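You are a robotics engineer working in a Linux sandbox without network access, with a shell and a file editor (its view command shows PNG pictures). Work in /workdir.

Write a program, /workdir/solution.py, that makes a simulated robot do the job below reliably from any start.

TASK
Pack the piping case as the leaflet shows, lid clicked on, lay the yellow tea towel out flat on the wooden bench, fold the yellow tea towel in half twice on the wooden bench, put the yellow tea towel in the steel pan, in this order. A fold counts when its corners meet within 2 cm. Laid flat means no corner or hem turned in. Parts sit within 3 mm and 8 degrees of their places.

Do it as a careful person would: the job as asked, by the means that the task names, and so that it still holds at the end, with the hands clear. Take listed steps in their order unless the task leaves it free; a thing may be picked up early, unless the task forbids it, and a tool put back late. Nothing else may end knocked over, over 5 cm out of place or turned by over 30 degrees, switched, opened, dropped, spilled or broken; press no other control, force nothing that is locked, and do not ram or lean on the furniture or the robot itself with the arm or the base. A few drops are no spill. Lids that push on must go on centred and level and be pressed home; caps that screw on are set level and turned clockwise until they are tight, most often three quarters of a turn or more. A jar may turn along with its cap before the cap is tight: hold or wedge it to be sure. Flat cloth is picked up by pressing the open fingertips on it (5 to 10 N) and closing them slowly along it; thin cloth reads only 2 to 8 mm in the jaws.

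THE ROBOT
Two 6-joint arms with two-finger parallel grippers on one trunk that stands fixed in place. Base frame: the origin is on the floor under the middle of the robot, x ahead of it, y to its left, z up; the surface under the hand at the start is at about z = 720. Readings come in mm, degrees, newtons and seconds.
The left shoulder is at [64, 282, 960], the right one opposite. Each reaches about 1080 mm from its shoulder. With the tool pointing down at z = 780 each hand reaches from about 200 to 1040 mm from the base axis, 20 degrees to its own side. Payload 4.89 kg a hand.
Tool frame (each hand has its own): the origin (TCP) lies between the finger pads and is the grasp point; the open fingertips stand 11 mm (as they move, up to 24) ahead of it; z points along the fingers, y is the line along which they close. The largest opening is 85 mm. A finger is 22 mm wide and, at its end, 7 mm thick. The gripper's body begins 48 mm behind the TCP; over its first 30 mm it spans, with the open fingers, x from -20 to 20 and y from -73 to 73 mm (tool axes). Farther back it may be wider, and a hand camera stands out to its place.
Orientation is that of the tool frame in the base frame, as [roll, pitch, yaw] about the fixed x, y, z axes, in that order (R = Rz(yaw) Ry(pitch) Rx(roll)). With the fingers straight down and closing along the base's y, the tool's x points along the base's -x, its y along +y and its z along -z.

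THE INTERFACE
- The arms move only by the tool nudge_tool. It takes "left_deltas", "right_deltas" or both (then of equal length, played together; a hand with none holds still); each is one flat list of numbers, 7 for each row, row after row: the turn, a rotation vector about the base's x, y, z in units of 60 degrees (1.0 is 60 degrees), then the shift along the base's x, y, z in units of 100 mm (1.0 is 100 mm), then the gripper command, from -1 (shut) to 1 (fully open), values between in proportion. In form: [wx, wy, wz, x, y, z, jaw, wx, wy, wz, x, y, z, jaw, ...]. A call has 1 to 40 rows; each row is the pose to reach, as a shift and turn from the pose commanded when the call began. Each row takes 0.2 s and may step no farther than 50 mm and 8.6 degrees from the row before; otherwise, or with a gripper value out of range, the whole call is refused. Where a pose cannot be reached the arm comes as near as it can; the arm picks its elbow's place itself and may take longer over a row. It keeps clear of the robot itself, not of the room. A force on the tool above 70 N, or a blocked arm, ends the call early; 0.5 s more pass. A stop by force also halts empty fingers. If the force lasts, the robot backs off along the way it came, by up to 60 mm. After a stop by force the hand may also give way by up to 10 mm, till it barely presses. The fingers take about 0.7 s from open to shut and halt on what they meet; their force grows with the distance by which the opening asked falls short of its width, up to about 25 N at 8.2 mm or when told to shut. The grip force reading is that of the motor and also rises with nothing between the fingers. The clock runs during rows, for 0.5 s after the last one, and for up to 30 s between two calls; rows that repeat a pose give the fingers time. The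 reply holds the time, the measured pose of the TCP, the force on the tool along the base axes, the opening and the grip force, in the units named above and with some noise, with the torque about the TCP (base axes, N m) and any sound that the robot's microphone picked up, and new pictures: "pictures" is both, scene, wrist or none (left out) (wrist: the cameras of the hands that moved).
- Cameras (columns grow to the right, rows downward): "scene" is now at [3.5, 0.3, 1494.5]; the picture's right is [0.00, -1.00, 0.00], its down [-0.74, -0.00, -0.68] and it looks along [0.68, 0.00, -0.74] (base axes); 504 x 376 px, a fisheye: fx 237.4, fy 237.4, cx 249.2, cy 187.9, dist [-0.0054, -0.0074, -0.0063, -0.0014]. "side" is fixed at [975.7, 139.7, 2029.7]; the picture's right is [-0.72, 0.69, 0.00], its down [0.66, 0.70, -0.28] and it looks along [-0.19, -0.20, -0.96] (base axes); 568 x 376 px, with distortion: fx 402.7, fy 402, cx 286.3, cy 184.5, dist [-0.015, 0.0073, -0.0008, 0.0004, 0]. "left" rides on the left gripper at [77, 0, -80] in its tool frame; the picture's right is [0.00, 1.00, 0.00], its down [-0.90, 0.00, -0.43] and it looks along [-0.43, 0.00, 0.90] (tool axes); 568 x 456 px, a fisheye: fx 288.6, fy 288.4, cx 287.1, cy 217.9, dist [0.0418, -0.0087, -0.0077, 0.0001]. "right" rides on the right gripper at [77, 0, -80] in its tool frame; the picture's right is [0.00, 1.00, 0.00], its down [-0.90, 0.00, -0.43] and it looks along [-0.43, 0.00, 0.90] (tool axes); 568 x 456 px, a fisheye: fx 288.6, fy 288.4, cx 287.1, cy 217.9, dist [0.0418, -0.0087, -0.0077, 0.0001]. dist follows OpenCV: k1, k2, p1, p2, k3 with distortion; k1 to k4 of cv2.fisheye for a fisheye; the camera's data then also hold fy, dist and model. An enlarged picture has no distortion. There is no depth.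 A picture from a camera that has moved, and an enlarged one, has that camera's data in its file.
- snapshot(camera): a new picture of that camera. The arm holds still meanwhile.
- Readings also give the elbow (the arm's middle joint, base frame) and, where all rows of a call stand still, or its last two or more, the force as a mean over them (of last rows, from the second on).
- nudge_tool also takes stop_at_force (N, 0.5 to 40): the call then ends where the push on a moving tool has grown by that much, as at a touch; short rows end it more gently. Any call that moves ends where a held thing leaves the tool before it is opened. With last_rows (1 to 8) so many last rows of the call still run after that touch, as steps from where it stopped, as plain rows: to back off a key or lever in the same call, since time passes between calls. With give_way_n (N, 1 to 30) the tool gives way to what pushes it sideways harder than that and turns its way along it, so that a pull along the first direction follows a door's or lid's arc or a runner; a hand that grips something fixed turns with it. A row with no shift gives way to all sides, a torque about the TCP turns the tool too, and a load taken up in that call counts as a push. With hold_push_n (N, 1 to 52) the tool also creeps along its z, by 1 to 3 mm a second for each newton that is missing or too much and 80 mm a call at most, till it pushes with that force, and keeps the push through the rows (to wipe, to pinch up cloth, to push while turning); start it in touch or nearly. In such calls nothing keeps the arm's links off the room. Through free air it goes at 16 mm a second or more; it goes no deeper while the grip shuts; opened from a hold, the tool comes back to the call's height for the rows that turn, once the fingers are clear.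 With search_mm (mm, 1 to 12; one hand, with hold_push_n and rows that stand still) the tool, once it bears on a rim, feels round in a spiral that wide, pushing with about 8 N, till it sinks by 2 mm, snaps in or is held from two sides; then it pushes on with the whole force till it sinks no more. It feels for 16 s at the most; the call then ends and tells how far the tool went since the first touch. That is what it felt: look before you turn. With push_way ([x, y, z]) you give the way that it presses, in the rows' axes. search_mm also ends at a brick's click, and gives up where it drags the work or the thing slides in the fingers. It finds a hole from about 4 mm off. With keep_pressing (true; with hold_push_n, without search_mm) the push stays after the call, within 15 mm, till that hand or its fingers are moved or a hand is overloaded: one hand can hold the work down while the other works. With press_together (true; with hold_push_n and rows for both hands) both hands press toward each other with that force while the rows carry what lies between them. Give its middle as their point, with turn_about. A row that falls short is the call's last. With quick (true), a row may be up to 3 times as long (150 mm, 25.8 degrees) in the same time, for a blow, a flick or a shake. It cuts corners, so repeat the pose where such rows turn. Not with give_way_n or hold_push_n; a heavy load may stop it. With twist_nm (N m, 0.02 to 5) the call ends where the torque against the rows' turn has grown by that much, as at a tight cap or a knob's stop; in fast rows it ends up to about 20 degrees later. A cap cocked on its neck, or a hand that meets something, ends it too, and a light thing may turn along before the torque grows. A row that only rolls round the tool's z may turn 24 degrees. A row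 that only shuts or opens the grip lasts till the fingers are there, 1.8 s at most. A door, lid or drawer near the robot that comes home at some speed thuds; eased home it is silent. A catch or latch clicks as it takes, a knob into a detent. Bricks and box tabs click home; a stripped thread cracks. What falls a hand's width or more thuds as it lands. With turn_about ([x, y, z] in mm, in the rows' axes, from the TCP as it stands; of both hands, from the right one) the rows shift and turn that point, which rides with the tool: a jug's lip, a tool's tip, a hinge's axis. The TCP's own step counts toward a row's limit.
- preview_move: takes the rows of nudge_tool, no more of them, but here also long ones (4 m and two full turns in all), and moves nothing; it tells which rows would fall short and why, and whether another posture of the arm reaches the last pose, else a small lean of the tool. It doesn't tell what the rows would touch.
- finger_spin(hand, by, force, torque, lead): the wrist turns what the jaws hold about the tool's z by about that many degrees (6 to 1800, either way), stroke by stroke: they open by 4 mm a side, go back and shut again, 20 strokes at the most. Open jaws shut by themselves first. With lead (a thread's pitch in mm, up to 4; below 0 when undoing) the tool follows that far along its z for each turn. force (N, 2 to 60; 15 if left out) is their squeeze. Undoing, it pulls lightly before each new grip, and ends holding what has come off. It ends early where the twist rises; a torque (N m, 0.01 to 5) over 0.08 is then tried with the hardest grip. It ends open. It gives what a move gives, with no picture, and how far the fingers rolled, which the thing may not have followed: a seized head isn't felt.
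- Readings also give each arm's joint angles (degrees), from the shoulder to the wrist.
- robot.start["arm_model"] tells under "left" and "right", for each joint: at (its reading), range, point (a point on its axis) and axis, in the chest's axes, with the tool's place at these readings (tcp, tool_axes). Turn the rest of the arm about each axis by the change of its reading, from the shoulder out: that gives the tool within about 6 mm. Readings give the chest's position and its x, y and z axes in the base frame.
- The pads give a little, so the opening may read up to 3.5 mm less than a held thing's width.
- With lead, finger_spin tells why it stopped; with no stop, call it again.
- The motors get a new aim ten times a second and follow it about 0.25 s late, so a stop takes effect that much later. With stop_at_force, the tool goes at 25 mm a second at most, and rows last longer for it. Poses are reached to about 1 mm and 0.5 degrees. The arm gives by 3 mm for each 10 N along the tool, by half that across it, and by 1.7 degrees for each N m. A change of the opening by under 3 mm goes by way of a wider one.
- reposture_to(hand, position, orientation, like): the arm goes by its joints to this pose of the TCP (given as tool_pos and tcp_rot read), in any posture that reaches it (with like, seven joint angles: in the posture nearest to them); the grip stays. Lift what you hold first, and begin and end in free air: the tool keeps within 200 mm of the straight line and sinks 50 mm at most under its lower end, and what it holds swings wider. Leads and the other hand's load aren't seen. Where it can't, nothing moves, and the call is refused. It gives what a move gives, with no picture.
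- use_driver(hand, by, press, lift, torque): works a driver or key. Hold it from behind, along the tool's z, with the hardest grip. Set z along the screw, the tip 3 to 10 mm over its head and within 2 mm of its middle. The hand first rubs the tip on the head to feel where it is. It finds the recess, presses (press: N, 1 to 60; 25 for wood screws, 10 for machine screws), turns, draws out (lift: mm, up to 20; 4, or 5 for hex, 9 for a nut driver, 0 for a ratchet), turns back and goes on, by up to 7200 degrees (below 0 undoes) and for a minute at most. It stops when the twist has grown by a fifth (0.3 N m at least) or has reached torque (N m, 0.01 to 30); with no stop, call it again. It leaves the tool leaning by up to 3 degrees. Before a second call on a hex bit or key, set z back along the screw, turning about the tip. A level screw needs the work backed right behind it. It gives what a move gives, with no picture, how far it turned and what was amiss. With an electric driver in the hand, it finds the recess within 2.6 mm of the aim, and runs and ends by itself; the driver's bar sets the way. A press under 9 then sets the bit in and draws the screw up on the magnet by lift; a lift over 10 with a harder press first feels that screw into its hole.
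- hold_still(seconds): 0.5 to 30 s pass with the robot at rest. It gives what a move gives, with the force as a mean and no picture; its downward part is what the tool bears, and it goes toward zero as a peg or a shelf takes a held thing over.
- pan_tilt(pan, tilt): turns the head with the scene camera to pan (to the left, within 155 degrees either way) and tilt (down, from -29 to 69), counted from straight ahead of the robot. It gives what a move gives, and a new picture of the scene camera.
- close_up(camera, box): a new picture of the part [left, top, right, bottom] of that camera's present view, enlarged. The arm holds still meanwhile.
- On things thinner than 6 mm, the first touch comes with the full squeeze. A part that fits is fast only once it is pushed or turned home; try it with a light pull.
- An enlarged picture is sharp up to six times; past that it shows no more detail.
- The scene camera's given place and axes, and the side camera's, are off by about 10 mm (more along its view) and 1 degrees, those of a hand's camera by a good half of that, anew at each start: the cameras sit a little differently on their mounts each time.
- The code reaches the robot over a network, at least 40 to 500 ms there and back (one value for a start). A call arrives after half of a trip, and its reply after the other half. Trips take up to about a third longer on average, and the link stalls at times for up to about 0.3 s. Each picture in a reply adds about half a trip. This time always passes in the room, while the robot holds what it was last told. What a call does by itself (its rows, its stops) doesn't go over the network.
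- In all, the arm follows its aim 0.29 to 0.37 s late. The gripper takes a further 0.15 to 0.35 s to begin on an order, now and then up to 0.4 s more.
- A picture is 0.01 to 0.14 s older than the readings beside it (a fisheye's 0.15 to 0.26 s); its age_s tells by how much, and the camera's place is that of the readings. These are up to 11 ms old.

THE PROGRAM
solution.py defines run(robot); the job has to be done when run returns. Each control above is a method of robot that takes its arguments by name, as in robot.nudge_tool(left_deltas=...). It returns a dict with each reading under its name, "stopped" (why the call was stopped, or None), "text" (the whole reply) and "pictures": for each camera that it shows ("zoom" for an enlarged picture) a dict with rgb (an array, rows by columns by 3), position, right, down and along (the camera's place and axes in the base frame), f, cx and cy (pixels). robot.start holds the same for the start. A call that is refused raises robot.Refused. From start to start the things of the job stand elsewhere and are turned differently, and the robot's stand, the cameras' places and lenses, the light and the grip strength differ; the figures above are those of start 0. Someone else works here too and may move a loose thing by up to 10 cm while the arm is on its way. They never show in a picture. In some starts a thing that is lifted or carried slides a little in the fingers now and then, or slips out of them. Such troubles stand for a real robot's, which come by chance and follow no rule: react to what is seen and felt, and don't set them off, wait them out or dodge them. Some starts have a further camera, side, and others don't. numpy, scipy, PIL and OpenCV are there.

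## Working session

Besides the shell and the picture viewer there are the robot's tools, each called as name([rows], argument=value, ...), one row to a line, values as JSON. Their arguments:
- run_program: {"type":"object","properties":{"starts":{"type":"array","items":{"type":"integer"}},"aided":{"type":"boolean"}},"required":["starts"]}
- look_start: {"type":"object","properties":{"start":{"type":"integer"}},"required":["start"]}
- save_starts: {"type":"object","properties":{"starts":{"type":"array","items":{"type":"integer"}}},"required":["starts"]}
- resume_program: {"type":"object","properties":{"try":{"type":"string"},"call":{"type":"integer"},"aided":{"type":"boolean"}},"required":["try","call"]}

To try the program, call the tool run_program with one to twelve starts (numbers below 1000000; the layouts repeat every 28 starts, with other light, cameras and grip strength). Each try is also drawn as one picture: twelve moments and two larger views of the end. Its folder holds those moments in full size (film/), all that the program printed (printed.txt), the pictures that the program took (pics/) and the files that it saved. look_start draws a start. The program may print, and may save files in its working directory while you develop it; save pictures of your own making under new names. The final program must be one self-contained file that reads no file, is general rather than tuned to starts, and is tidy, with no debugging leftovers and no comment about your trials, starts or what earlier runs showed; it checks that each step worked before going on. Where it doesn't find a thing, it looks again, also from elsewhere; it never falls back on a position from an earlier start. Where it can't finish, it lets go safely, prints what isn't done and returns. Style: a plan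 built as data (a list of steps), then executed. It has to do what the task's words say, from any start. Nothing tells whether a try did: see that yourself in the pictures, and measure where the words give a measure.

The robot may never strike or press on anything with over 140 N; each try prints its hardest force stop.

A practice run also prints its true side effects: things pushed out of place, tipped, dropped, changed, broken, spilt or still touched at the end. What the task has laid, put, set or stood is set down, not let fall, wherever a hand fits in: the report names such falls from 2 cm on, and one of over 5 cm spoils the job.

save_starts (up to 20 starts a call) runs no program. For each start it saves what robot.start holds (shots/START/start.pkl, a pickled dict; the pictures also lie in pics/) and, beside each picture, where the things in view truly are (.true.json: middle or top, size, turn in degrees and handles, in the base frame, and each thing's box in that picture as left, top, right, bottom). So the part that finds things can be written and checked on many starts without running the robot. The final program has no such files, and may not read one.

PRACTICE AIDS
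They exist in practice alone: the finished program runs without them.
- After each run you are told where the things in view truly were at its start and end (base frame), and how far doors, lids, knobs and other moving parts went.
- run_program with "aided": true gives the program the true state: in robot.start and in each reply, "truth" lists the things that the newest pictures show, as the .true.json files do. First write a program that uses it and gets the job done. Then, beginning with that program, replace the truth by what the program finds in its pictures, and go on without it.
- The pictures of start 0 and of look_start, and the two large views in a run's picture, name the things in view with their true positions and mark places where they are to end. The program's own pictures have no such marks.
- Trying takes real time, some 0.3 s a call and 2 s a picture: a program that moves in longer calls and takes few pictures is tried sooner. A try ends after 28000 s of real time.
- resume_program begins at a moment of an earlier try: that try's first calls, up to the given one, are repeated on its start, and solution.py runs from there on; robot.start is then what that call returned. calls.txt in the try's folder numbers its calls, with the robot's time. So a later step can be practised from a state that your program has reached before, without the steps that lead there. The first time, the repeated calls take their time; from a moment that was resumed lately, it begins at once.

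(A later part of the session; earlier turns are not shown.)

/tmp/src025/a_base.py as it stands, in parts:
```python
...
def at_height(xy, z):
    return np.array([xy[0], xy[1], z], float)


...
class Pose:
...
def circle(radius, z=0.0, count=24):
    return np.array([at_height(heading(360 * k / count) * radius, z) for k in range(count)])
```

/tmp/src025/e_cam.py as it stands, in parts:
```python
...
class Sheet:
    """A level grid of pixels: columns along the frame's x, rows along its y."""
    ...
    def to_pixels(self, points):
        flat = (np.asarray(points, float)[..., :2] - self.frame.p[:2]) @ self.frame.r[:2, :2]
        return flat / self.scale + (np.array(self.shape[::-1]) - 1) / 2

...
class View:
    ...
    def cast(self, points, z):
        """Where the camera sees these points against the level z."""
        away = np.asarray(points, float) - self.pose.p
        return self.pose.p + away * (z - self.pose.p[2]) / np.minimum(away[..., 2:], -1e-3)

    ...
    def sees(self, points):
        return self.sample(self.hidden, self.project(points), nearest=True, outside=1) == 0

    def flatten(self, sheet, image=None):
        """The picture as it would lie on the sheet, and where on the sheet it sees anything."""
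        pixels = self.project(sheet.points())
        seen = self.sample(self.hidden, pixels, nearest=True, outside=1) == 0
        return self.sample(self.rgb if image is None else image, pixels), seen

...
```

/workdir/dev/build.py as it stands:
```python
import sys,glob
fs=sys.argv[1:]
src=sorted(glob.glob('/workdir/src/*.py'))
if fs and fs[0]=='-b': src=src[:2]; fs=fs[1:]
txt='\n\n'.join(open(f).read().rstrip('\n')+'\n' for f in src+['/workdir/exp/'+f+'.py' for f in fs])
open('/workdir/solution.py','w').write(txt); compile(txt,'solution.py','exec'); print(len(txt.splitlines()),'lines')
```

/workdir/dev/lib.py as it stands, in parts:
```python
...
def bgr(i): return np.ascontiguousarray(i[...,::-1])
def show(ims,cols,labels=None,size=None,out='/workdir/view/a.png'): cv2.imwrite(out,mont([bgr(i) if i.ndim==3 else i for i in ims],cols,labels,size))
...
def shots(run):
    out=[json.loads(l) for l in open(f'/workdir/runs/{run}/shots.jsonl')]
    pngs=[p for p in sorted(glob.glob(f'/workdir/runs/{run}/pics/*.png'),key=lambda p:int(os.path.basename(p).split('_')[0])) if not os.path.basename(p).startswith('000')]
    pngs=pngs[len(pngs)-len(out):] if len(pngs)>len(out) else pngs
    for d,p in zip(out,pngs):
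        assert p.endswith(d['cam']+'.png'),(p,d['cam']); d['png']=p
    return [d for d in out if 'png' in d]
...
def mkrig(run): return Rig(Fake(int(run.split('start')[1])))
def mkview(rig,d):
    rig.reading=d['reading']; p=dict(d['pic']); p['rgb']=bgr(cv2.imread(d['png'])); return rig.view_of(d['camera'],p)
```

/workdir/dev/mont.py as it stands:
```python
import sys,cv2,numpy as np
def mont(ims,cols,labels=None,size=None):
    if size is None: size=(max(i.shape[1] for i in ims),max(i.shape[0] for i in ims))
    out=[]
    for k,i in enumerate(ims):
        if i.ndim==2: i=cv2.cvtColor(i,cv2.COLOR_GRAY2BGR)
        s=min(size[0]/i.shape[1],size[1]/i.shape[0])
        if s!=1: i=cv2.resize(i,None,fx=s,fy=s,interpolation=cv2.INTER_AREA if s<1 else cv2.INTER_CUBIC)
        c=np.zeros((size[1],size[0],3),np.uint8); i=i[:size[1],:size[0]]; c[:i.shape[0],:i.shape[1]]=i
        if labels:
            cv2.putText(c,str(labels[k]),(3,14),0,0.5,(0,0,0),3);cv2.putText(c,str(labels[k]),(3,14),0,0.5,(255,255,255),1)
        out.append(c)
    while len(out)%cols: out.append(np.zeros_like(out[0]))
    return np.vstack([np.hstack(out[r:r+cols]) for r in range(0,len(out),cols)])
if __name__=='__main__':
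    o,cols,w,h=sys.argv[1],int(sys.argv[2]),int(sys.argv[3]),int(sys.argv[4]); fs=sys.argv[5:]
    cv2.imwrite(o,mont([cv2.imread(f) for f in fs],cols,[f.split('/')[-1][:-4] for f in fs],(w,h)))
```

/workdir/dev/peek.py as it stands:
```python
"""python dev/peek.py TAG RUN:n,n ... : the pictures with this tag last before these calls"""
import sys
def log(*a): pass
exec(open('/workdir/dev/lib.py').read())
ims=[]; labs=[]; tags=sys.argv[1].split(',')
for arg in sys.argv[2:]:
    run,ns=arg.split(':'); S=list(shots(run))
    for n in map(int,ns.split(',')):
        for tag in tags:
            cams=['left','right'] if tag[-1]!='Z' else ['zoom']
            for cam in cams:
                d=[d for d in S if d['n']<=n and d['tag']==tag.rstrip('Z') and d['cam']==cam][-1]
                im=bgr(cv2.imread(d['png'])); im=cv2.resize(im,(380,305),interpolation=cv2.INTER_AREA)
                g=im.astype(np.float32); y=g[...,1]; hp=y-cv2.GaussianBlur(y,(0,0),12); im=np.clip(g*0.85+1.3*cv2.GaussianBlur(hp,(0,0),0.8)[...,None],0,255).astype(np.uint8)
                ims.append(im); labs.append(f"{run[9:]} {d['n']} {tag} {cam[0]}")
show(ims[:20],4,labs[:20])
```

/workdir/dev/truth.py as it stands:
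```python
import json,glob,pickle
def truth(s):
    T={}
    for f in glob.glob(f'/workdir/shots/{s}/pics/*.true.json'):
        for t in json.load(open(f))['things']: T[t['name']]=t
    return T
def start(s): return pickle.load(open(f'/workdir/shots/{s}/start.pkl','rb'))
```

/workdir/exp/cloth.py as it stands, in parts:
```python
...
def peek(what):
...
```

View /workdir/view/a.png

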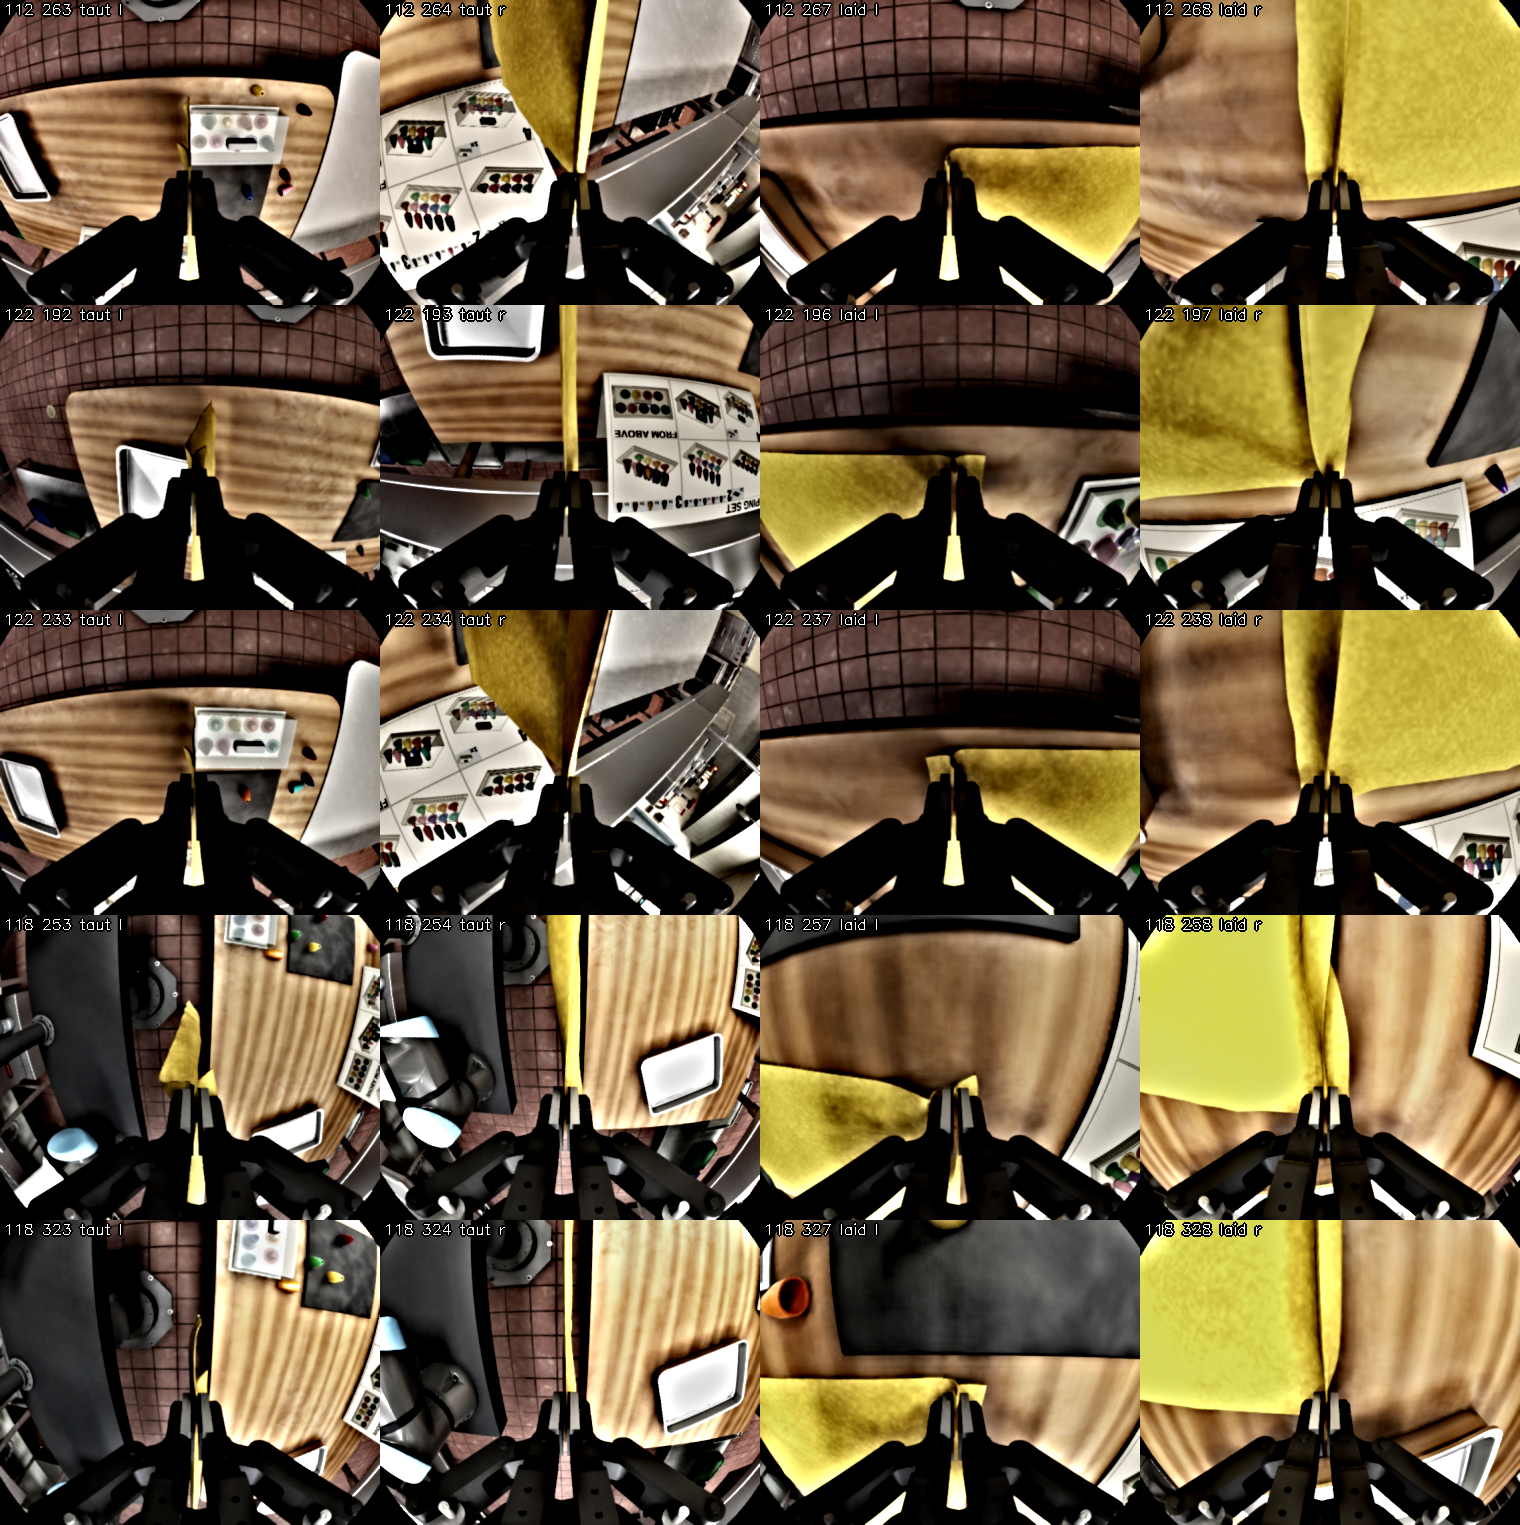

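```bash
cd /workdir && cat > dev/corn.py <<'EOF'
"""python dev/corn.py RUN:n,n ... : magnified corners in watch pictures"""
import sys
def log(*a): pass
exec(open('/workdir/dev/lib.py').read())
ims=[]; labs=[]
for arg in sys.argv[1:]:
    run,ns=arg.split(':'); rig=mkrig(run); S=list(shots(run))
    for n in map(int,ns.split(',')):
        D=[d for d in S if n-6<=d['n']<=n and d['tag']=='watch']; V_=[mkview(rig,d) for d in D]; t=D[-1]['truth']['yellow tea towel']; C=np.array(t['own_corners'])
        for k,q in enumerate(C):
            v=([v for v in V_ if v.sees(q+circle(12)).all()] or V_)[-1]
            sh=Sheet(Pose(at_height(q,722),np.array([[0,-1,0],[-1,0,0],[0,0,-1.]])),(90,90),0.48)
            im,seen=v.flatten(sh); g=im.astype(np.float32); y=g[...,1]; hp=y-cv2.GaussianBlur(y,(0,0),20); im=np.clip(g*0.85+1.0*hp[...,None],0,255).astype(np.uint8)
            cv2.circle(im,tuple(int(x) for x in sh.to_pixels(v.cast(q,722))),2,(255,0,0),-1)
            ims.append(im); labs.append(f"{run[9:]}:{n} c{k} z{q[2]:.0f}/{t['top_z']:.0f}")
show(ims[:64],8,labs[:64])
EOF
python dev/corn.py 026_start112:316 026_start115:292 026_start113:278 026_start124:362 026_start128:198,235,274,348 026_start136:316,457 026_start125:382 026_start122:251
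```

```text
(no output)
```

View /workdir/view/a.png

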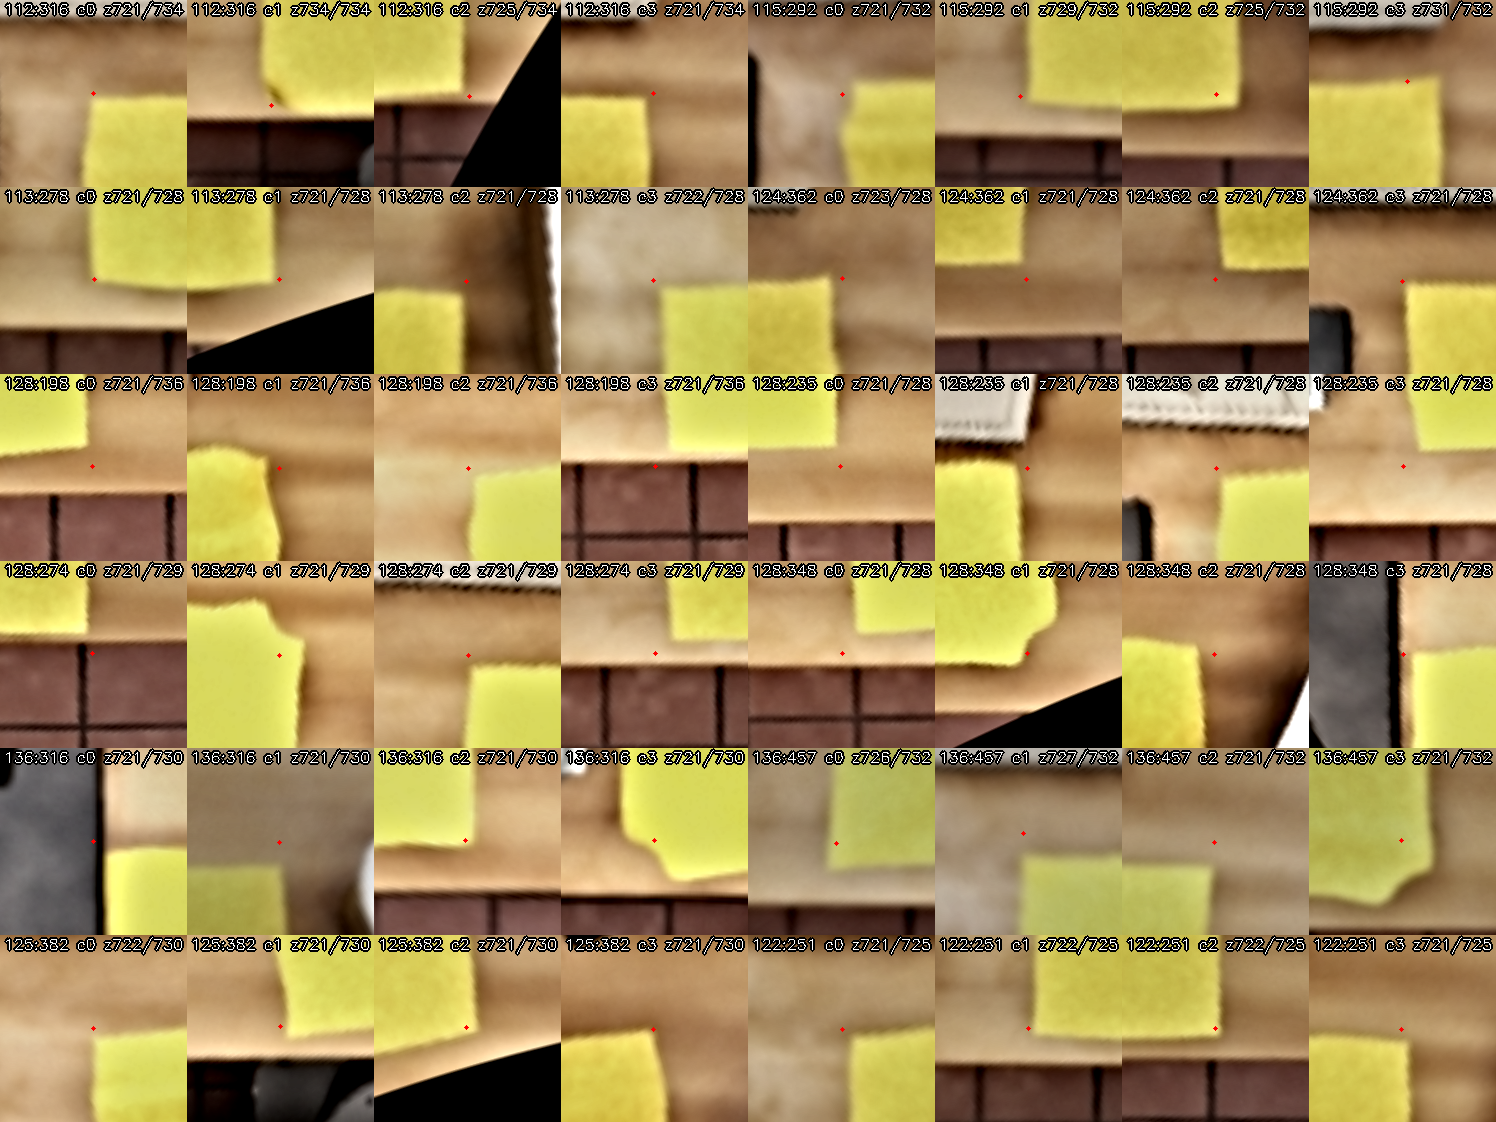

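```bash
cd /workdir
for s in 113 115 112 122 125 118 124; do echo "## $s"; awk '/put the towel in the pan/{f=1} f' runs/026_start$s/log.txt | grep -v "box\|plan\|VARY\|shift" | head -12 | grep "SCHEME\|nudge r\(7\|8\|11\|1\) \|PINCH" | cut -c1-170; grep TRUTH runs/026_start$s/log.txt | grep "open 0.2[567]" | tail -3 | cut -c1-130; done
```

```text
## 113
SCHEME 11 {'right': ([626, 20, 722], -178)} [ 187. -489.] 45  12.0 0 {'r': [0, 0, 0, 0, 0, 0, 0, 0, 0, 0, 0, 0, 0, 0]}
  PINCH right 0 12.6 33.5 0
TRUTH laid open 0.25 top 763.0 corners [[616, 35, 724], [606, 30, 723], [602, 32, 721], [618, 36, 721]] d01,32,03,12,02,13 [11, 16
TRUTH watch open 0.27 top 753.0 corners [[615, 35, 725], [606, 30, 723], [601, 32, 721], [618, 36, 721]] d01,32,03,12,02,13 [10, 1
TRUTH watch open 0.26 top 755.0 corners [[969, -358, 731], [971, -351, 728], [972, -348, 725], [972, -362, 725]] d01,32,03,12,02,1
## 115
SCHEME 10 {'right': ([580, -87, 722], -180)} [ 271. -364.] 146  12.0 0 {'r': [0, 0, 0, 0, 0, 0, 0, 0, 0, 0, 0, 0, 0]}
  PINCH right 0 11.3 38.3 0
TRUTH laid open 0.25 top 757.0 corners [[559, -111, 721], [552, -109, 724], [554, -105, 725], [563, -108, 738]] d01,32,03,12,02,13
TRUTH watch open 0.26 top 738.0 corners [[559, -111, 721], [552, -108, 724], [553, -105, 725], [562, -108, 738]] d01,32,03,12,02,1
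TRUTH watch open 0.26 top 742.0 corners [[587, -260, 725], [586, -258, 729], [592, -257, 737], [584, -263, 735]] d01,32,03,12,02,1
## 112
SCHEME 10 {'right': ([531, -175, 722], -177)} [ 318. -382.] 151  12.0 0 {'r': [0, 0, 0, 0, 0, 0, 0, 0, 0, 0, 0, 0, 0]}
  PINCH right 0 6.9 31.0 0
TRUTH shaken open 0.25 top 1002.0 corners [[429, -151, 740], [406, 124, 1002], [430, 17, 737], [396, -254, 954]] d01,32,03,12,02,1
TRUTH watch open 0.27 top 746.0 corners [[517, -197, 721], [511, -171, 735], [509, -181, 740], [516, -192, 736]] d01,32,03,12,02,1
TRUTH watch open 0.26 top 753.0 corners [[556, -355, 725], [566, -339, 726], [564, -342, 727], [558, -351, 733]] d01,32,03,12,02,1
## 122
SCHEME 12 {'right': ([577, 26, 722], 178)} [ 175. -386.] 30  12.0 0 {'r': [0, 0, 0, 0, 0, 0, 0, 0, 0, 0, 0, 0, 0, 0]}
  PINCH right 0 14.4 23.4 0
TRUTH watch open 0.27 top 736.0 corners [[554, 47, 727], [549, 45, 725], [550, 46, 724], [555, 48, 721]] d01,32,03,12,02,13 [6, 6,
TRUTH watch open 0.25 top 771.0 corners [[920, -366, 725], [910, -357, 734], [909, -356, 725], [793, -409, 731]] d01,32,03,12,02,1
## 125
SCHEME 9 {'right': ([533, -21, 722], 179)} [ 223. -442.] 52  12.0 0 {'r': [0, 0, 0, 0, 0, 0, 0, 0, 0, 0, 0, 0, 0]}
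  PINCH right 0 14.0 43.7 0
TRUTH watch open 0.25 top 788.0 corners [[773, -57, 722], [696, -143, 722], [718, -148, 773], [906, -3, 721]] d01,32,03,12,02,13 [
TRUTH laid open 0.25 top 757.0 corners [[510, 1, 728], [506, -6, 724], [508, -1, 723], [507, 1, 721]] d01,32,03,12,02,13 [9, 3, 8,
TRUTH watch open 0.27 top 741.0 corners [[509, 0, 728], [505, -6, 724], [508, -1, 723], [507, 1, 721]] d01,32,03,12,02,13 [8, 3, 7
## 118
SCHEME 9 {'right': ([458, -158, 722], -175)} [ 455. -387.] 163  12.0 0 {'r': [0, 0, 0, 0, 0, 0, 0, 0, 0, 0, 0, 0, 0, 0]}
  PINCH right 0 3.8 41.1 0
TRUTH laid open 0.25 top 758.0 corners [[439, -174, 721], [434, -167, 722], [433, -177, 725], [449, -177, 732]] d01,32,03,12,02,13
TRUTH watch open 0.26 top 742.0 corners [[439, -174, 721], [434, -167, 722], [433, -177, 725], [449, -177, 732]] d01,32,03,12,02,1
TRUTH watch open 0.27 top 759.0 corners [[429, -168, 723], [426, -164, 724], [463, -209, 721], [458, -170, 728]] d01,32,03,12,02,1
## 124
SCHEME 9 {'right': ([574, -110, 722], -178)} [ 352. -325.] 159  12.0 0 {'r': [0, 0, 0, 0, 0, 0, 0, 0, 0, 0, 0, 0, 0]}
  PINCH right 0 4.4 26.8 0
TRUTH hanging open 0.26 top 989.0 corners [[471, -70, 729], [449, 234, 960], [404, 102, 741], [468, -199, 951]] d01,32,03,12,02,13
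TRUTH shaken open 0.25 top 989.0 corners [[455, -68, 726], [449, 233, 961], [461, 102, 738], [472, -200, 951]] d01,32,03,12,02,13 
TRUTH watch open 0.26 top 748.0 corners [[569, -132, 729], [550, -110, 724], [556, -125, 721], [554, -117, 721]] d01,32,03,12,02,1
```

```bash
cd /workdir && cat > dev/pics.py <<'EOF'
"""python dev/pics.py RUN:n,n ... : raw pictures at (or last before) these calls, enhanced"""
import sys
def log(*a): pass
exec(open('/workdir/dev/lib.py').read())
ims=[]; labs=[]
for arg in sys.argv[1:]:
    run,ns=arg.split(':'); S=list(shots(run))
    for n in map(int,ns.split(',')):
        d=[d for d in S if d['n']<=n][-1]
        im=bgr(cv2.imread(d['png'])); im=cv2.resize(im,(380,305),interpolation=cv2.INTER_AREA)
        g=im.astype(np.float32); y=g[...,1]; hp=y-cv2.GaussianBlur(y,(0,0),12); im=np.clip(g*0.85+1.3*cv2.GaussianBlur(hp,(0,0),0.8)[...,None],0,255).astype(np.uint8)
        ims.append(im); labs.append(f"{run[9:]} {d['n']} {d['tag']} {d['cam'][0]}")
show(ims[:20],4,labs[:20])
EOF
python dev/pics.py 026_start113:328,335 026_start115:342,348 026_start112:376,382 026_start122:301,307 026_start125:443 026_start118:424,429 026_start124:425
```

```text
(no output)
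```

View /workdir/view/a.png

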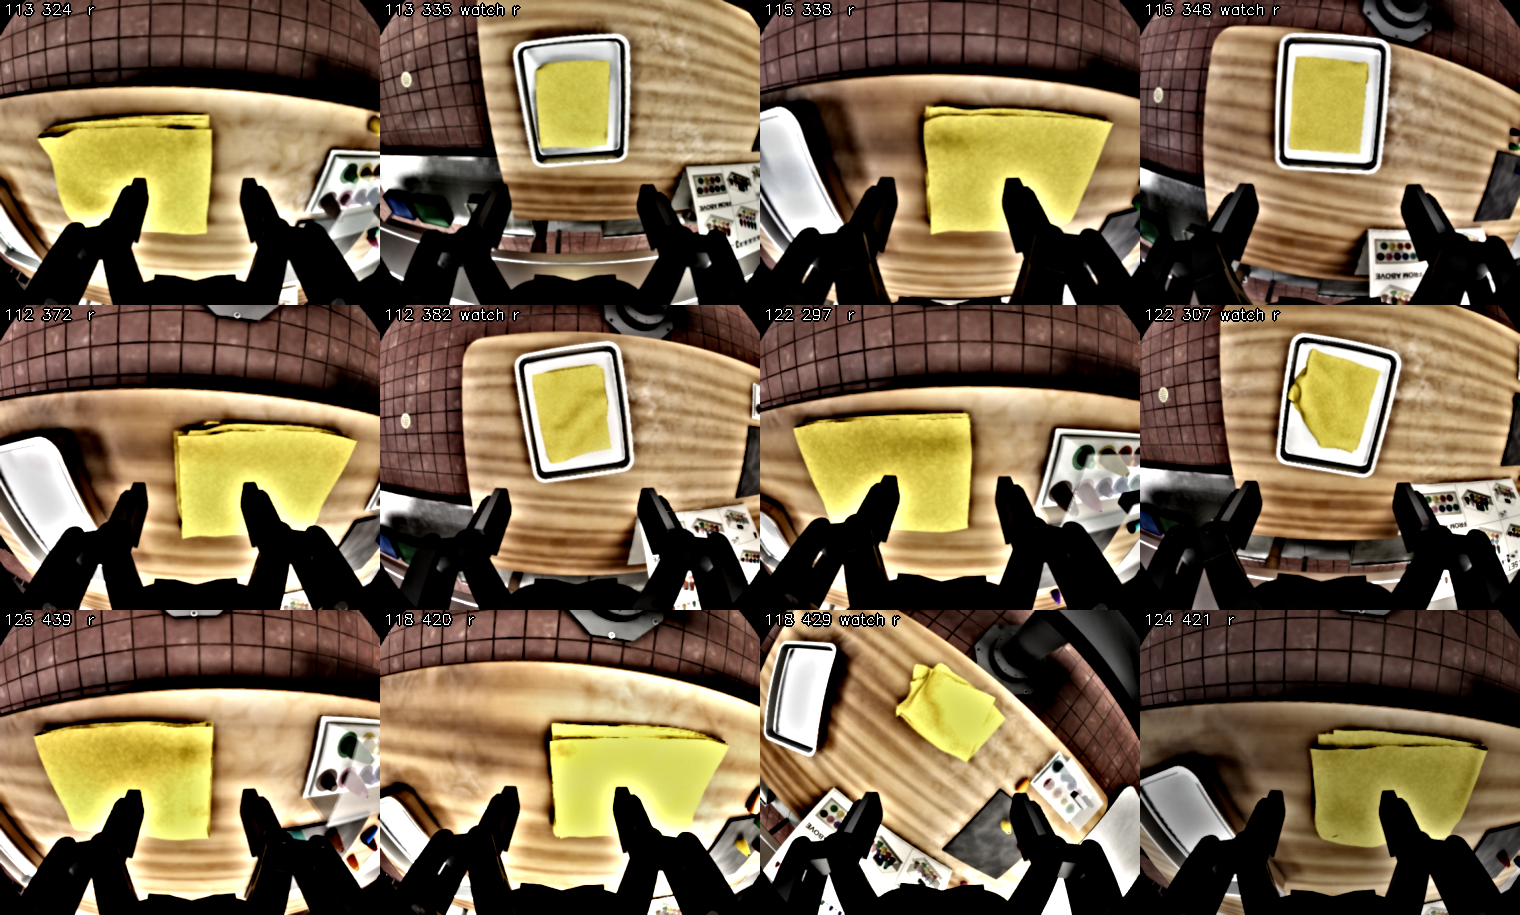

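```bash
cd /workdir
cat > solution.py <<'EOF'
import time
def run(robot):
    t=time.time()
    for _ in range(3): robot.hold_still(seconds=10)
    print(round(t)%10000, round(time.time())%10000)
EOF
```

```text
(no output)
```

resume_program(try="026_start122", call=2)

```text
start 122: the program ran to its end; ended at 37 s after 3 calls; force stops 0; side effects: none; picture: runs/027_start122/film.png
truly, at the start (base frame, mm): piping case middle [624.0, 242.0, 736.0], turned -91.0 degrees; red piping tip middle [668.0, 420.0, 741.0], turned -2.0 degrees; orange piping tip middle [772.0, 263.0, 749.0], turned 25.0 degrees; yellow piping tip middle [876.0, 24.0, 741.0], turned 110.0 degrees; green piping tip middle [741.0, 139.0, 749.0], turned 43.0 degrees; teal piping tip middle [769.0, 414.0, 730.0], turned 7.0 degrees; blue piping tip middle [743.0, 436.0, 741.0], turned -127.0 degrees; purple piping tip middle [1009.0, 290.0, 741.0], turned -177.0 degrees; pink piping tip middle [744.0, 89.0, 741.0], turned -63.0 degrees; brown piping tip middle [943.0, 67.0, 741.0], turned 11.0 degrees; case lid middle [898.0, 245.0, 769.0], turned -90.0 degrees; yellow tea towel middle [711.0, -113.0, 743.0], its own corners [[678.0, -67.0, 721.0], [643.0, -185.0, 723.0], [735.0, -204.0, 764.0], [796.0, 24.0, 721.0]], 29% lying open; wooden bench top [871.0, -90.0, 720.0], turned 90.0 degrees; towel pan top [810.0, -408.0, 724.0], turned -100.0 degrees
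truly, at the end (base frame, mm): piping case middle [624.0, 242.0, 736.0], turned -91.0 degrees; red piping tip middle [668.0, 420.0, 741.0], turned -2.0 degrees; orange piping tip middle [772.0, 263.0, 749.0], turned 25.0 degrees; yellow piping tip middle [876.0, 24.0, 741.0], turned 110.0 degrees; green piping tip middle [741.0, 139.0, 749.0], turned 43.0 degrees; teal piping tip middle [769.0, 414.0, 730.0], turned 7.0 degrees; blue piping tip middle [743.0, 436.0, 741.0], turned -127.0 degrees; purple piping tip middle [1009.0, 290.0, 741.0], turned -177.0 degrees; pink piping tip middle [744.0, 89.0, 741.0], turned -63.0 degrees; brown piping tip middle [943.0, 67.0, 741.0], turned 11.0 degrees; case lid middle [898.0, 245.0, 769.0], turned -90.0 degrees; yellow tea towel middle [711.0, -113.0, 743.0], its own corners [[678.0, -67.0, 721.0], [643.0, -185.0, 723.0], [735.0, -204.0, 764.0], [796.0, 24.0, 721.0]], 29% lying open; wooden bench top [871.0, -90.0, 720.0], turned 90.0 degrees; towel pan top [810.0, -408.0, 724.0], turned -100.0 degrees
1755 1769
```

resume_program(try="026_start113", call=2)

```text
start 113: the program ran to its end; ended at 37 s after 3 calls; force stops 0; side effects: none; picture: runs/028_start113/film.png
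truly, at the start (base frame, mm): piping case middle [688.0, 295.0, 736.0], turned -90.0 degrees; red piping tip middle [744.0, 501.0, 741.0], turned 113.0 degrees; orange piping tip middle [851.0, 262.0, 749.0], turned -52.0 degrees; yellow piping tip middle [591.0, 269.0, 741.0], turned -37.0 degrees; green piping tip middle [617.0, 426.0, 741.0], turned -109.0 degrees; teal piping tip middle [841.0, 463.0, 730.0], turned 1.0 degrees; blue piping tip middle [837.0, 87.0, 741.0], turned 131.0 degrees; purple piping tip middle [793.0, 253.0, 749.0], turned -4.0 degrees; pink piping tip middle [874.0, 479.0, 741.0], turned 1.0 degrees; brown piping tip middle [918.0, 135.0, 741.0], turned 120.0 degrees; case lid middle [945.0, 299.0, 769.0], turned -91.0 degrees; yellow tea towel middle [789.0, -35.0, 743.0], its own corners [[791.0, 10.0, 721.0], [702.0, -68.0, 727.0], [752.0, -187.0, 721.0], [912.0, 63.0, 721.0]], 29% lying open; wooden bench top [921.0, -40.0, 720.0], turned 90.0 degrees; towel pan top [863.0, -425.0, 724.0], turned -86.0 degrees; black pastry board middle [885.0, 300.0, 724.0], turned -91.0 degrees
truly, at the end (base frame, mm): piping case middle [688.0, 295.0, 736.0], turned -90.0 degrees; red piping tip middle [744.0, 501.0, 741.0], turned 113.0 degrees; orange piping tip middle [851.0, 262.0, 749.0], turned -52.0 degrees; yellow piping tip middle [591.0, 269.0, 741.0], turned -37.0 degrees; green piping tip middle [617.0, 426.0, 741.0], turned -109.0 degrees; teal piping tip middle [841.0, 463.0, 730.0], turned 1.0 degrees; blue piping tip middle [837.0, 87.0, 741.0], turned 131.0 degrees; purple piping tip middle [793.0, 253.0, 749.0], turned -4.0 degrees; pink piping tip middle [874.0, 479.0, 741.0], turned 1.0 degrees; brown piping tip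 middle [918.0, 135.0, 741.0], turned 120.0 degrees; case lid middle [945.0, 299.0, 769.0], turned -91.0 degrees; yellow tea towel middle [789.0, -35.0, 743.0], its own corners [[791.0, 10.0, 721.0], [702.0, -68.0, 727.0], [752.0, -187.0, 721.0], [912.0, 63.0, 721.0]], 29% lying open; wooden bench top [921.0, -40.0, 720.0], turned 90.0 degrees; towel pan top [863.0, -425.0, 724.0], turned -86.0 degrees
1822 1838
```

```bash
cd /workdir && python dev/build.py rec cloth && grep -v "^#" runs/026_start131/log.txt | cut -c1-120 | head -24; sed -n 103,210p src/g_survey.py
```

```text
2997 lines
===== find the things of the job
  box (215.0, 275.0, 40.0) 0.81 pale
  box (215.0, 275.0, 40.0) 0.79 pale
  box (215.0, 275.0, 40.0) 0.77 pale
FAILED Failed('the case, its lid, the leaflet, the towel and the pan were not all found')
    def find_box(self, views, measures, size, base, least, near=None):
        """A box of this size whose top shows high in one of the measures; None if none scores at least so much."""
        def top(values):
            return [Box.standing(values, values[2], size, base).outline(base + height)]

        length, width, height = size
        layers = [(base + height, patch(length - 8, width - 8), border(length + 8, width + 8, 22))]
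        area = self.area(4.0) if near is None else Sheet.around(near, (length + width + 200,) * 2, 4.0)
        place, score, measure = max(((*match_stencil(views, area, measure, layers, math.hypot(length, width) / 2 + 40, range(0, 180, 4),
                                                     self.on_bench(min(length, width) / 4)), measure) for measure in measures),
                                    key=lambda match: match[1])
        log('  box',size,round(score,2),measure.__name__)
        if score < least:
            return None
        place = fit_outline(views, top, place, np.array([15.0, 15.0, 4.0]), (14, 8, 5), 9.0, measure).values
        return Box.standing(place, place[2], size, base)

    # ---- the furniture

    def find_bench(self, views):
        depth, length, _ = BENCH
        layers = [(self.floor, border(depth - 160, length - 160, 75), border(depth + 10, length + 10, 75))]
        area = Sheet.around((700, 0, self.floor), (2200, 3000), 14.0)
        place, score = match_stencil(views, area, wood, layers, 800, range(0, 180, 3))
        if score < 0.35:
            return False
        place[2] = wrap(place[2] + (180 if heading(place[2])[:2] @ place[:2] < 0 else 0))
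        self.bench = Box.standing(place, place[2], BENCH, self.floor - 1)
        return True

    def refine_bench(self, views):
        def solid(values):
            return [Box.standing(values, values[2], BENCH, self.floor - 1).outline(self.floor)]

        fit = fit_outline(views, solid, [*self.bench.pose.p[:2], self.bench.yaw], np.array([30.0, 30.0, 3.0]),
                          (50, 25, 12, 7), 25.0, wood)
        self.bench = Box.standing(fit.values, fit.values[2], BENCH, self.floor - 1)
        for name, side in (("furniture on the left", 1), ("furniture on the right", -1)):
            middle = self.bench.pose.to_base([0, side * (BENCH[1] / 2 + 405), 0])
            self.things[name] = Box.standing(middle, self.bench.yaw, (BENCH[0] + 160, 800, 50), self.floor)

    def find_leaflet(self, views):
        depth, width, height = LEAFLET
        slope = math.tan(math.radians(LEAFLET_LEAN))
        layers = [(self.floor, patch(30, width, (17, 0)), patch(30, width, (-17, 0)))]
        for rise in (30, 90, 160):
            strip, wider = patch(30, width, (slope * rise, 0)), patch(30, width + 100, (slope * rise, 0))
            layers.append((self.floor + rise, strip, lambda x, y, a=strip, b=wider: b(x, y) & ~a(x, y)))

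        def front(values):
            corners = [(slope * rise, side * width / 2, rise) for side in (-1, 1) for rise in (0, height)]
            return [Pose(at_height(values, self.floor), turn(UP, values[2])).to_base(corners)]

        views = self.without(views, "pan", "case")
        place, score = match_stencil(views, self.area(5.0), colourless, layers, 300,
                                     self.bench.yaw + np.arange(-45, 46, 3), self.on_bench(60))
        if score < 0.3:
            return False
        place = fit_outline(views, front, place, np.array([20.0, 20.0, 8.0]), (35, 20, 10), 15.0, colourless).values
        foot = Pose(at_height(place, self.floor), turn(UP, place[2]))
        face = foot.r @ turn([0, 1, 0], LEAFLET_LEAN)
        slant = height / math.cos(math.radians(LEAFLET_LEAN))
        self.things["leaflet"] = Box(Pose(foot.p + face @ [10, 0, slant / 2], face), np.array([20.0, width + 6, slant]))
        self.things["leaflet's back"] = Box.standing(foot.to_base([depth - 35, 0, 0]), place[2], (70, width, height), self.floor)
        return True

    # ---- the case

    @property
    def case(self):
        box = self.things["case"]
        return Pose(at_height(box.pose.p, box.top), box.pose.r)

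    def set_case(self, place):
        self.things["case"] = Box.standing(place, place[2], CASE, self.floor)
        for name, peg in zip(PEGS, PEG_PLACES):
            self.things[name] = Cone(Pose(self.case.to_base(peg), self.case.r), 10.0, 4.0, 19.0, 5.0)
        for colour in self.packed:
            self.things[colour] = piping_tip(self.seat(colour))

    def seat(self, colour):
        return self.things[PEGS[self.pegs[colour]]].pose

    def find_case(self, views):
        def discs(x, y, radius=14):
            return np.min([np.hypot(x - peg[0], y - peg[1]) for peg in PEG_PLACES], 0) < radius

        layers = [(self.floor + CASE[2], lambda x, y: patch(*CASE[:2])(x, y) & ~discs(x, y, 19), discs)]
        place, score = match_stencil(views, self.area(3.0), colourless, layers, 118,
                                     range(0, 360, 4), self.on_bench(20))
        if score > 0.4:
            self.set_case(place)
        return score > 0.4

    def fit_case(self, views, calibrate=(), reaches=(6, 3)):
        """Measures the case by its coloured discs, and with it how the cameras to calibrate sit on their mounts."""
        def discs(values):
            for view in views:
                if view.camera in calibrate:
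                    view.remount(values[3:].reshape(-1, 6)[calibrate.index(view.camera)])
            top = Pose(at_height(values, self.floor + CASE[2]), turn(UP, values[2]))
            return [top.to_base(peg + circle(DISC_RADIUS)) for peg in PEG_PLACES]

        guess = np.concatenate([[*self.case.p[:2], self.things["case"].yaw], *(self.rig.mounts[hand] for hand in calibrate)])
        spread = np.array([12.0, 12.0, 3.0] + [5.0, 5.0, 6.0, 0.5, 0.5, 0.5] * len(calibrate))
        rough = fit_outline(views, discs, guess, spread, reaches, 6.0, lambda view: -colourless(view))
        return fit_outline(views, discs, rough.values, spread, (3, 1.5), 3.5, tolerance=0.6)
```

```bash
cd /workdir && sed -n 226,435p src/g_survey.py
```

```text
        for hand in HANDS:
            own = [view for view in views if view.camera == hand]
            self.shades[hand] = {name: colour_at(own, self.seat(name).p + circle(13.0)) or COLOURS[name] for name in names}
        return True

    def tinted(self, view, colour):
        """Where a picture shows this colour, in shade or as bright as the same camera saw it on the case."""
        off = np.minimum(*(abs(wrap(view.hue - shades[colour][0])) for shades in (COLOURS, self.shades[view.camera])))
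        return (vivid(view) * ramp(off, *((16, 9) if colour in WARM else (36, 24)))).astype(np.float32)

    def mismatches(self, views, tip):
        """How badly the tip's colour in these pictures fits that of each loose tip; None if they do not show it."""
        points = tip.pose.to_base(np.vstack([circle(radius, z) for radius, z in ((9.5, 7), (9.5, 14), (7, 21), (5, 29))]))
        hues, glare, brightness = [], [], []
        for view in views:
            pixels = view.project(points[view.sees(points)])
            pixels = pixels[view.sample(vivid(view).astype(np.float32), pixels) > 0.3] if len(pixels) else pixels
            if len(pixels) > 10:
                hues += list(view.sample(view.hue, pixels, nearest=True))
                glare += list(view.sample(view.rgb, pixels, nearest=True).max(1))
                brightness += list(view.sample(view.brightness, pixels))
        if not hues:
            return None
        seen = typical_hue(np.array(hues)[np.array(glare) <= max(np.percentile(glare, 15), 240)]), np.median(brightness)
        return {name: colour_mismatch(seen, COLOURS[name]) for name in self.loose_colours()}

    # ---- the other things

    def find_pan(self, views, least=0.55, near=None):
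        pan = self.find_box(self.without(views, "leaflet", "case"), (pale, white), PAN, self.floor, least, near)
        if pan:
            self.things["pan"] = Tray(pan.pose, pan.size)
        return pan is not None

    def set_lid(self, pose):
        """`pose` is that of the middle of the lid's top face."""
        self.things["lid"] = Box(pose.advanced(-LID[2] / 2), np.array(LID))
        self.things["knob"] = Box(pose.advanced(KNOB[2] / 2), np.array(KNOB))

    def find_lid(self, views):
        lid = self.find_box(self.without(views, "leaflet", "case", "pan"), (pale, white), LID, self.floor + BOARD[2], 0.45)
        if lid:
            self.set_lid(lid.pose.advanced(LID[2] / 2))
        return lid is not None

    def find_board(self, views):
        board = self.find_box(self.without(views, "leaflet", "lid", "pan"), (dark_grey,), BOARD, self.floor, 0.35)
        if board:
            self.things["board"] = board
        return board is not None

    def follow_closed_case(self, views):
        """Notices if the closed case has been moved, as far as these pictures show it."""
        lid, views = self.things["lid"], self.without(views, "leaflet", "pan")
        found = self.find_box(views, (pale, white), LID, lid.top - LID[2], 0.62, lid.pose.p)
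        if found and dist(found.pose.p, lid.pose.p) > 20 and all(
                any(view.sees(box.outline(lid.top)).all() for view in views) for box in (lid, found)):
            log('CASE MOVED',found.pose.p-lid.pose.p)
            self.set_lid(found.pose.advanced(LID[2] / 2))
            self.things["case"] = Box.standing(found.pose.p, found.yaw, CASE, self.floor)

    def find_towel(self, views):
        sheet = self.area(2.0)
        sheet.frame.p[2] = self.floor + 2
        cloth = Cloth.find(self.without(views, "leaflet", "case", "lid"), sheet)
        if cloth:
            self.things["towel"] = cloth
        return cloth

    # ---- the tips

    def measure_tip(self, views, colour, near, search, known=None):
        """The tip of this colour within `search` mm of a place, and how well it fits the pictures (1 at best).

        From aslant a tip that stands looks much like one that lies, so how it was `known` to be counts too.
        """
        ground, matches = self.ground(near), []
        sheet = Sheet.around(at_height(near, ground + 14), (2 * search + 110,) * 2, 1.25)
        flats = [view.flatten(sheet, self.tinted(view, colour)) for view in views]
        for yaw, tilt in [(0, 0)] + [(yaw, 103) for yaw in range(0, 360, 20)]:
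            corners, score = resting_tip(near, yaw, tilt, ground).corners(), 0.0
            for view, (values, seen) in zip(views, flats):
                inside = np.zeros((89, 89), np.uint8)
                outline = (view.cast(corners, ground + 14) - sheet.frame.p)[:, :2] / sheet.scale + 44
                cv2.fillConvexPoly(inside, cv2.convexHull(np.round(outline).astype(np.int32)), 1)
                around = cv2.dilate(inside, np.ones((9, 9))) - inside
                kernel = (inside / inside.sum() - around / around.sum()).astype(np.float32)
                score = score + cv2.filter2D(((values - 0.3) * seen).astype(np.float32), -1, kernel) / len(views)
            score = np.where(np.linalg.norm(sheet.points() - sheet.frame.p, axis=-1) < search, score, -1)
            row, column = np.unravel_index(np.argmax(score), score.shape)
            matches.append((score[row, column], sheet.to_base([column, row])[:2], yaw, tilt))
        fits = [(0.0, 0.0, None)]
        for score, xy, yaw, tilt in [matches[0], max(matches[1:], key=lambda match: match[0])]:
            if score < 0.15:
                continue
            ground = self.ground(xy)
            fit = fit_outline(views, lambda v: [resting_tip(v, v[2], v[3], ground, v[4]).corners()], [*xy, yaw, tilt, 5.3],
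                              np.array([5.0, 5.0, 25.0, 4.0 if tilt else 0.01, 0.5]), (4, 2.5, 1.5), 2.5, tolerance=0.7)
            tip, quality = resting_tip(fit.values, *fit.values[2:4], ground, fit.values[4]), (score + fit.agreement) / 2
            unchanged = known is not None and dist(known.middle, tip.middle) < 18 and known.axis @ tip.axis > 0.8
            fits.append((quality + 0.15 * unchanged, quality, tip))
        _, quality, tip = max(fits, key=lambda fit: fit[0])
        return tip, quality

    def find_tips(self, views):
        """Finds the tips that are not packed yet."""
        views = self.without(self.without(views, "leaflet", "lid", *self.packed), "case", *PEGS, margin=-1.0)
        names, sheet, found = self.loose_colours(), self.area(3.0), []
        sheet.frame.p[2] += 18
        for name in names:
            values = merged(views, sheet, lambda view: self.tinted(view, name))[0] * self.on_bench(-15)(sheet.points())
            blobs = cv2.GaussianBlur(values, (0, 0), 2.2) - cv2.GaussianBlur(values, (0, 0), 7)
            peaks = np.argwhere((blobs == cv2.dilate(blobs, np.ones((11, 11)))) & (blobs > 0.1))
            for row, column in sorted(peaks, key=lambda peak: -blobs[tuple(peak)])[:4]:
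                place = sheet.to_base([column, row])
                best = sorted((view for view in views if view.sees(place + circle(14.0)).mean() > 0.6),
                              key=lambda view: dist(view.pose.p, place) / unit(view.pose.p - place)[2] ** 3)[:2]
                tip, quality = self.measure_tip(best, name, place, 16.0) if best else (None, 0)
                mismatches = quality > 0.4 and self.mismatches(best, tip)
                if mismatches:
                    in_the_cloth = name in WARM and self.things["towel"].plan_distance(place) < -15
                    found.append((quality - 0.35 * in_the_cloth, tip, mismatches))
        found.sort(key=lambda item: -item[0])
        found = [item for k, item in enumerate(found) if all(dist(item[1].middle, better[1].middle) > 17 for better in found[:k])]
        costs = np.array([[min(mismatches[name] + 10 * (1 - quality), 9) for name in names]
                          for quality, _, mismatches in found]).reshape(len(found), len(names))
        for name in names:
            self.things.pop(name, None)
        for row, column in zip(*linear_sum_assignment(costs)):
            if costs[row, column] < 9:
                self.things[names[column]] = found[row][1]

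    # ---- looking round

    def overview(self, places=((-150, -390), (90, -390), (90, 0), (-150, 0), (-150, 370), (90, 370)), distance=430.0, swing=0.0):
        """Pictures from high over these places of the bench, given from its middle to the back and to the left."""
        views = [self.rig.look_at(self.bench.pose.to_base([back, left, 0]), distance, yaw=self.bench.yaw + swing, aim=8.0)
                 for back, left in places]
        return [view for view in views if view]

    def keep_above(self, height):
        self.things["unexplored"] = Box.standing(self.bench.pose.p, self.bench.yaw, (*BENCH[:2], height), self.floor)

    def locate_bench(self):
        rig = self.rig
        views = [rig.view_of(camera, rig.robot.start["pictures"][camera]) for camera in ("scene",) + HANDS]
        rig.move({hand: [Pose(at_height(rig.pose(hand).p, rig.resting_pose(hand).p[2]), rig.pose(hand).r)] for hand in HANDS})
        for pan in (0, -45, 45, None):
            if self.find_bench(views):
                return
            if pan is not None:
                rig.reading = rig.robot.pan_tilt(pan=pan, tilt=48)
                views.append(rig.look("scene"))
        raise Failed("the wooden bench is not in sight")

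    def calibrate(self):
        """Measures the case from several sides, which also shows how the hands' cameras sit on their mounts."""
        views = []
        for hand in sorted(HANDS, key=self.rig.is_parked):
            outward = bearing(self.case.p - self.rig.arms[hand].base)
            for swing, distance, slant, aim in ((-65, 240, 0, 4), (0, 300, 20, 20), (65, 240, 0, 12)):
                views.append(self.rig.look_at(self.case.p, distance, (hand,), outward + swing, slant, aim))
        views = [view for view in views if view]
        hands = tuple(hand for hand in HANDS if any(view.camera == hand for view in views))
        if not views or not self.find_case(views):
            return False
        fit = self.fit_case(views, hands, (17, 12, 8, 5))
        if fit.agreement < 0.6:
            return False
        self.set_case(fit.values[:3])
        self.rig.mounts.update(zip(hands, fit.values[3:].reshape(-1, 6)))
        return self.name_pegs(views)

    def survey(self):
        self.locate_bench()
        views = []
        for swing in (0, 50, -50):
            self.keep_above(LEAFLET[2] + 15)
            views += self.overview(swing=swing)
            self.refine_bench(views)
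            if self.find_case(views) and self.find_pan(views) and self.find_leaflet(views):
                self.keep_above(LID[2] + KNOB[2] + 15)
                if self.pegs or self.calibrate():
                    for view in views:
                        view.remount(self.rig.mounts[view.camera])
                    self.refine_bench(views)
                    if self.find_pan(views) and self.find_leaflet(views) and self.find_lid(views) and self.find_towel(views):
                        self.find_board(views)
                        self.find_tips(views)
                        del self.things["unexplored"]
                        return
        raise Failed("the case, its lid, the leaflet, the towel and the pan were not all found")

    def look_again(self, swing=0.0, closely=False):
        """Looks over the whole bench for the loose things, and if asked from close by round the lid."""
        self.keep_above(LID[2] + KNOB[2] + 15)
        views = self.overview(swing=swing)
        if closely:
            back, left, _ = self.bench.pose.to_local(self.things["lid"].pose.p)
            views += self.overview([(back + b, left + a) for a in (-170, 0, 170) for b in (-250, -60)], 270.0, -swing)
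        del self.things["unexplored"]
        self.find_pan(views)
        self.find_lid(views)
        self.find_towel(views)
        if self.find_case(views):
            for _ in range(2):
                view = self.rig.look_at(self.case.p, 220.0)
                if view:
                    self.set_case(self.fit_case(self.without([view], *PEGS, *self.packed), reaches=(12, 8, 4)).values)
        self.find_tips(views)
```

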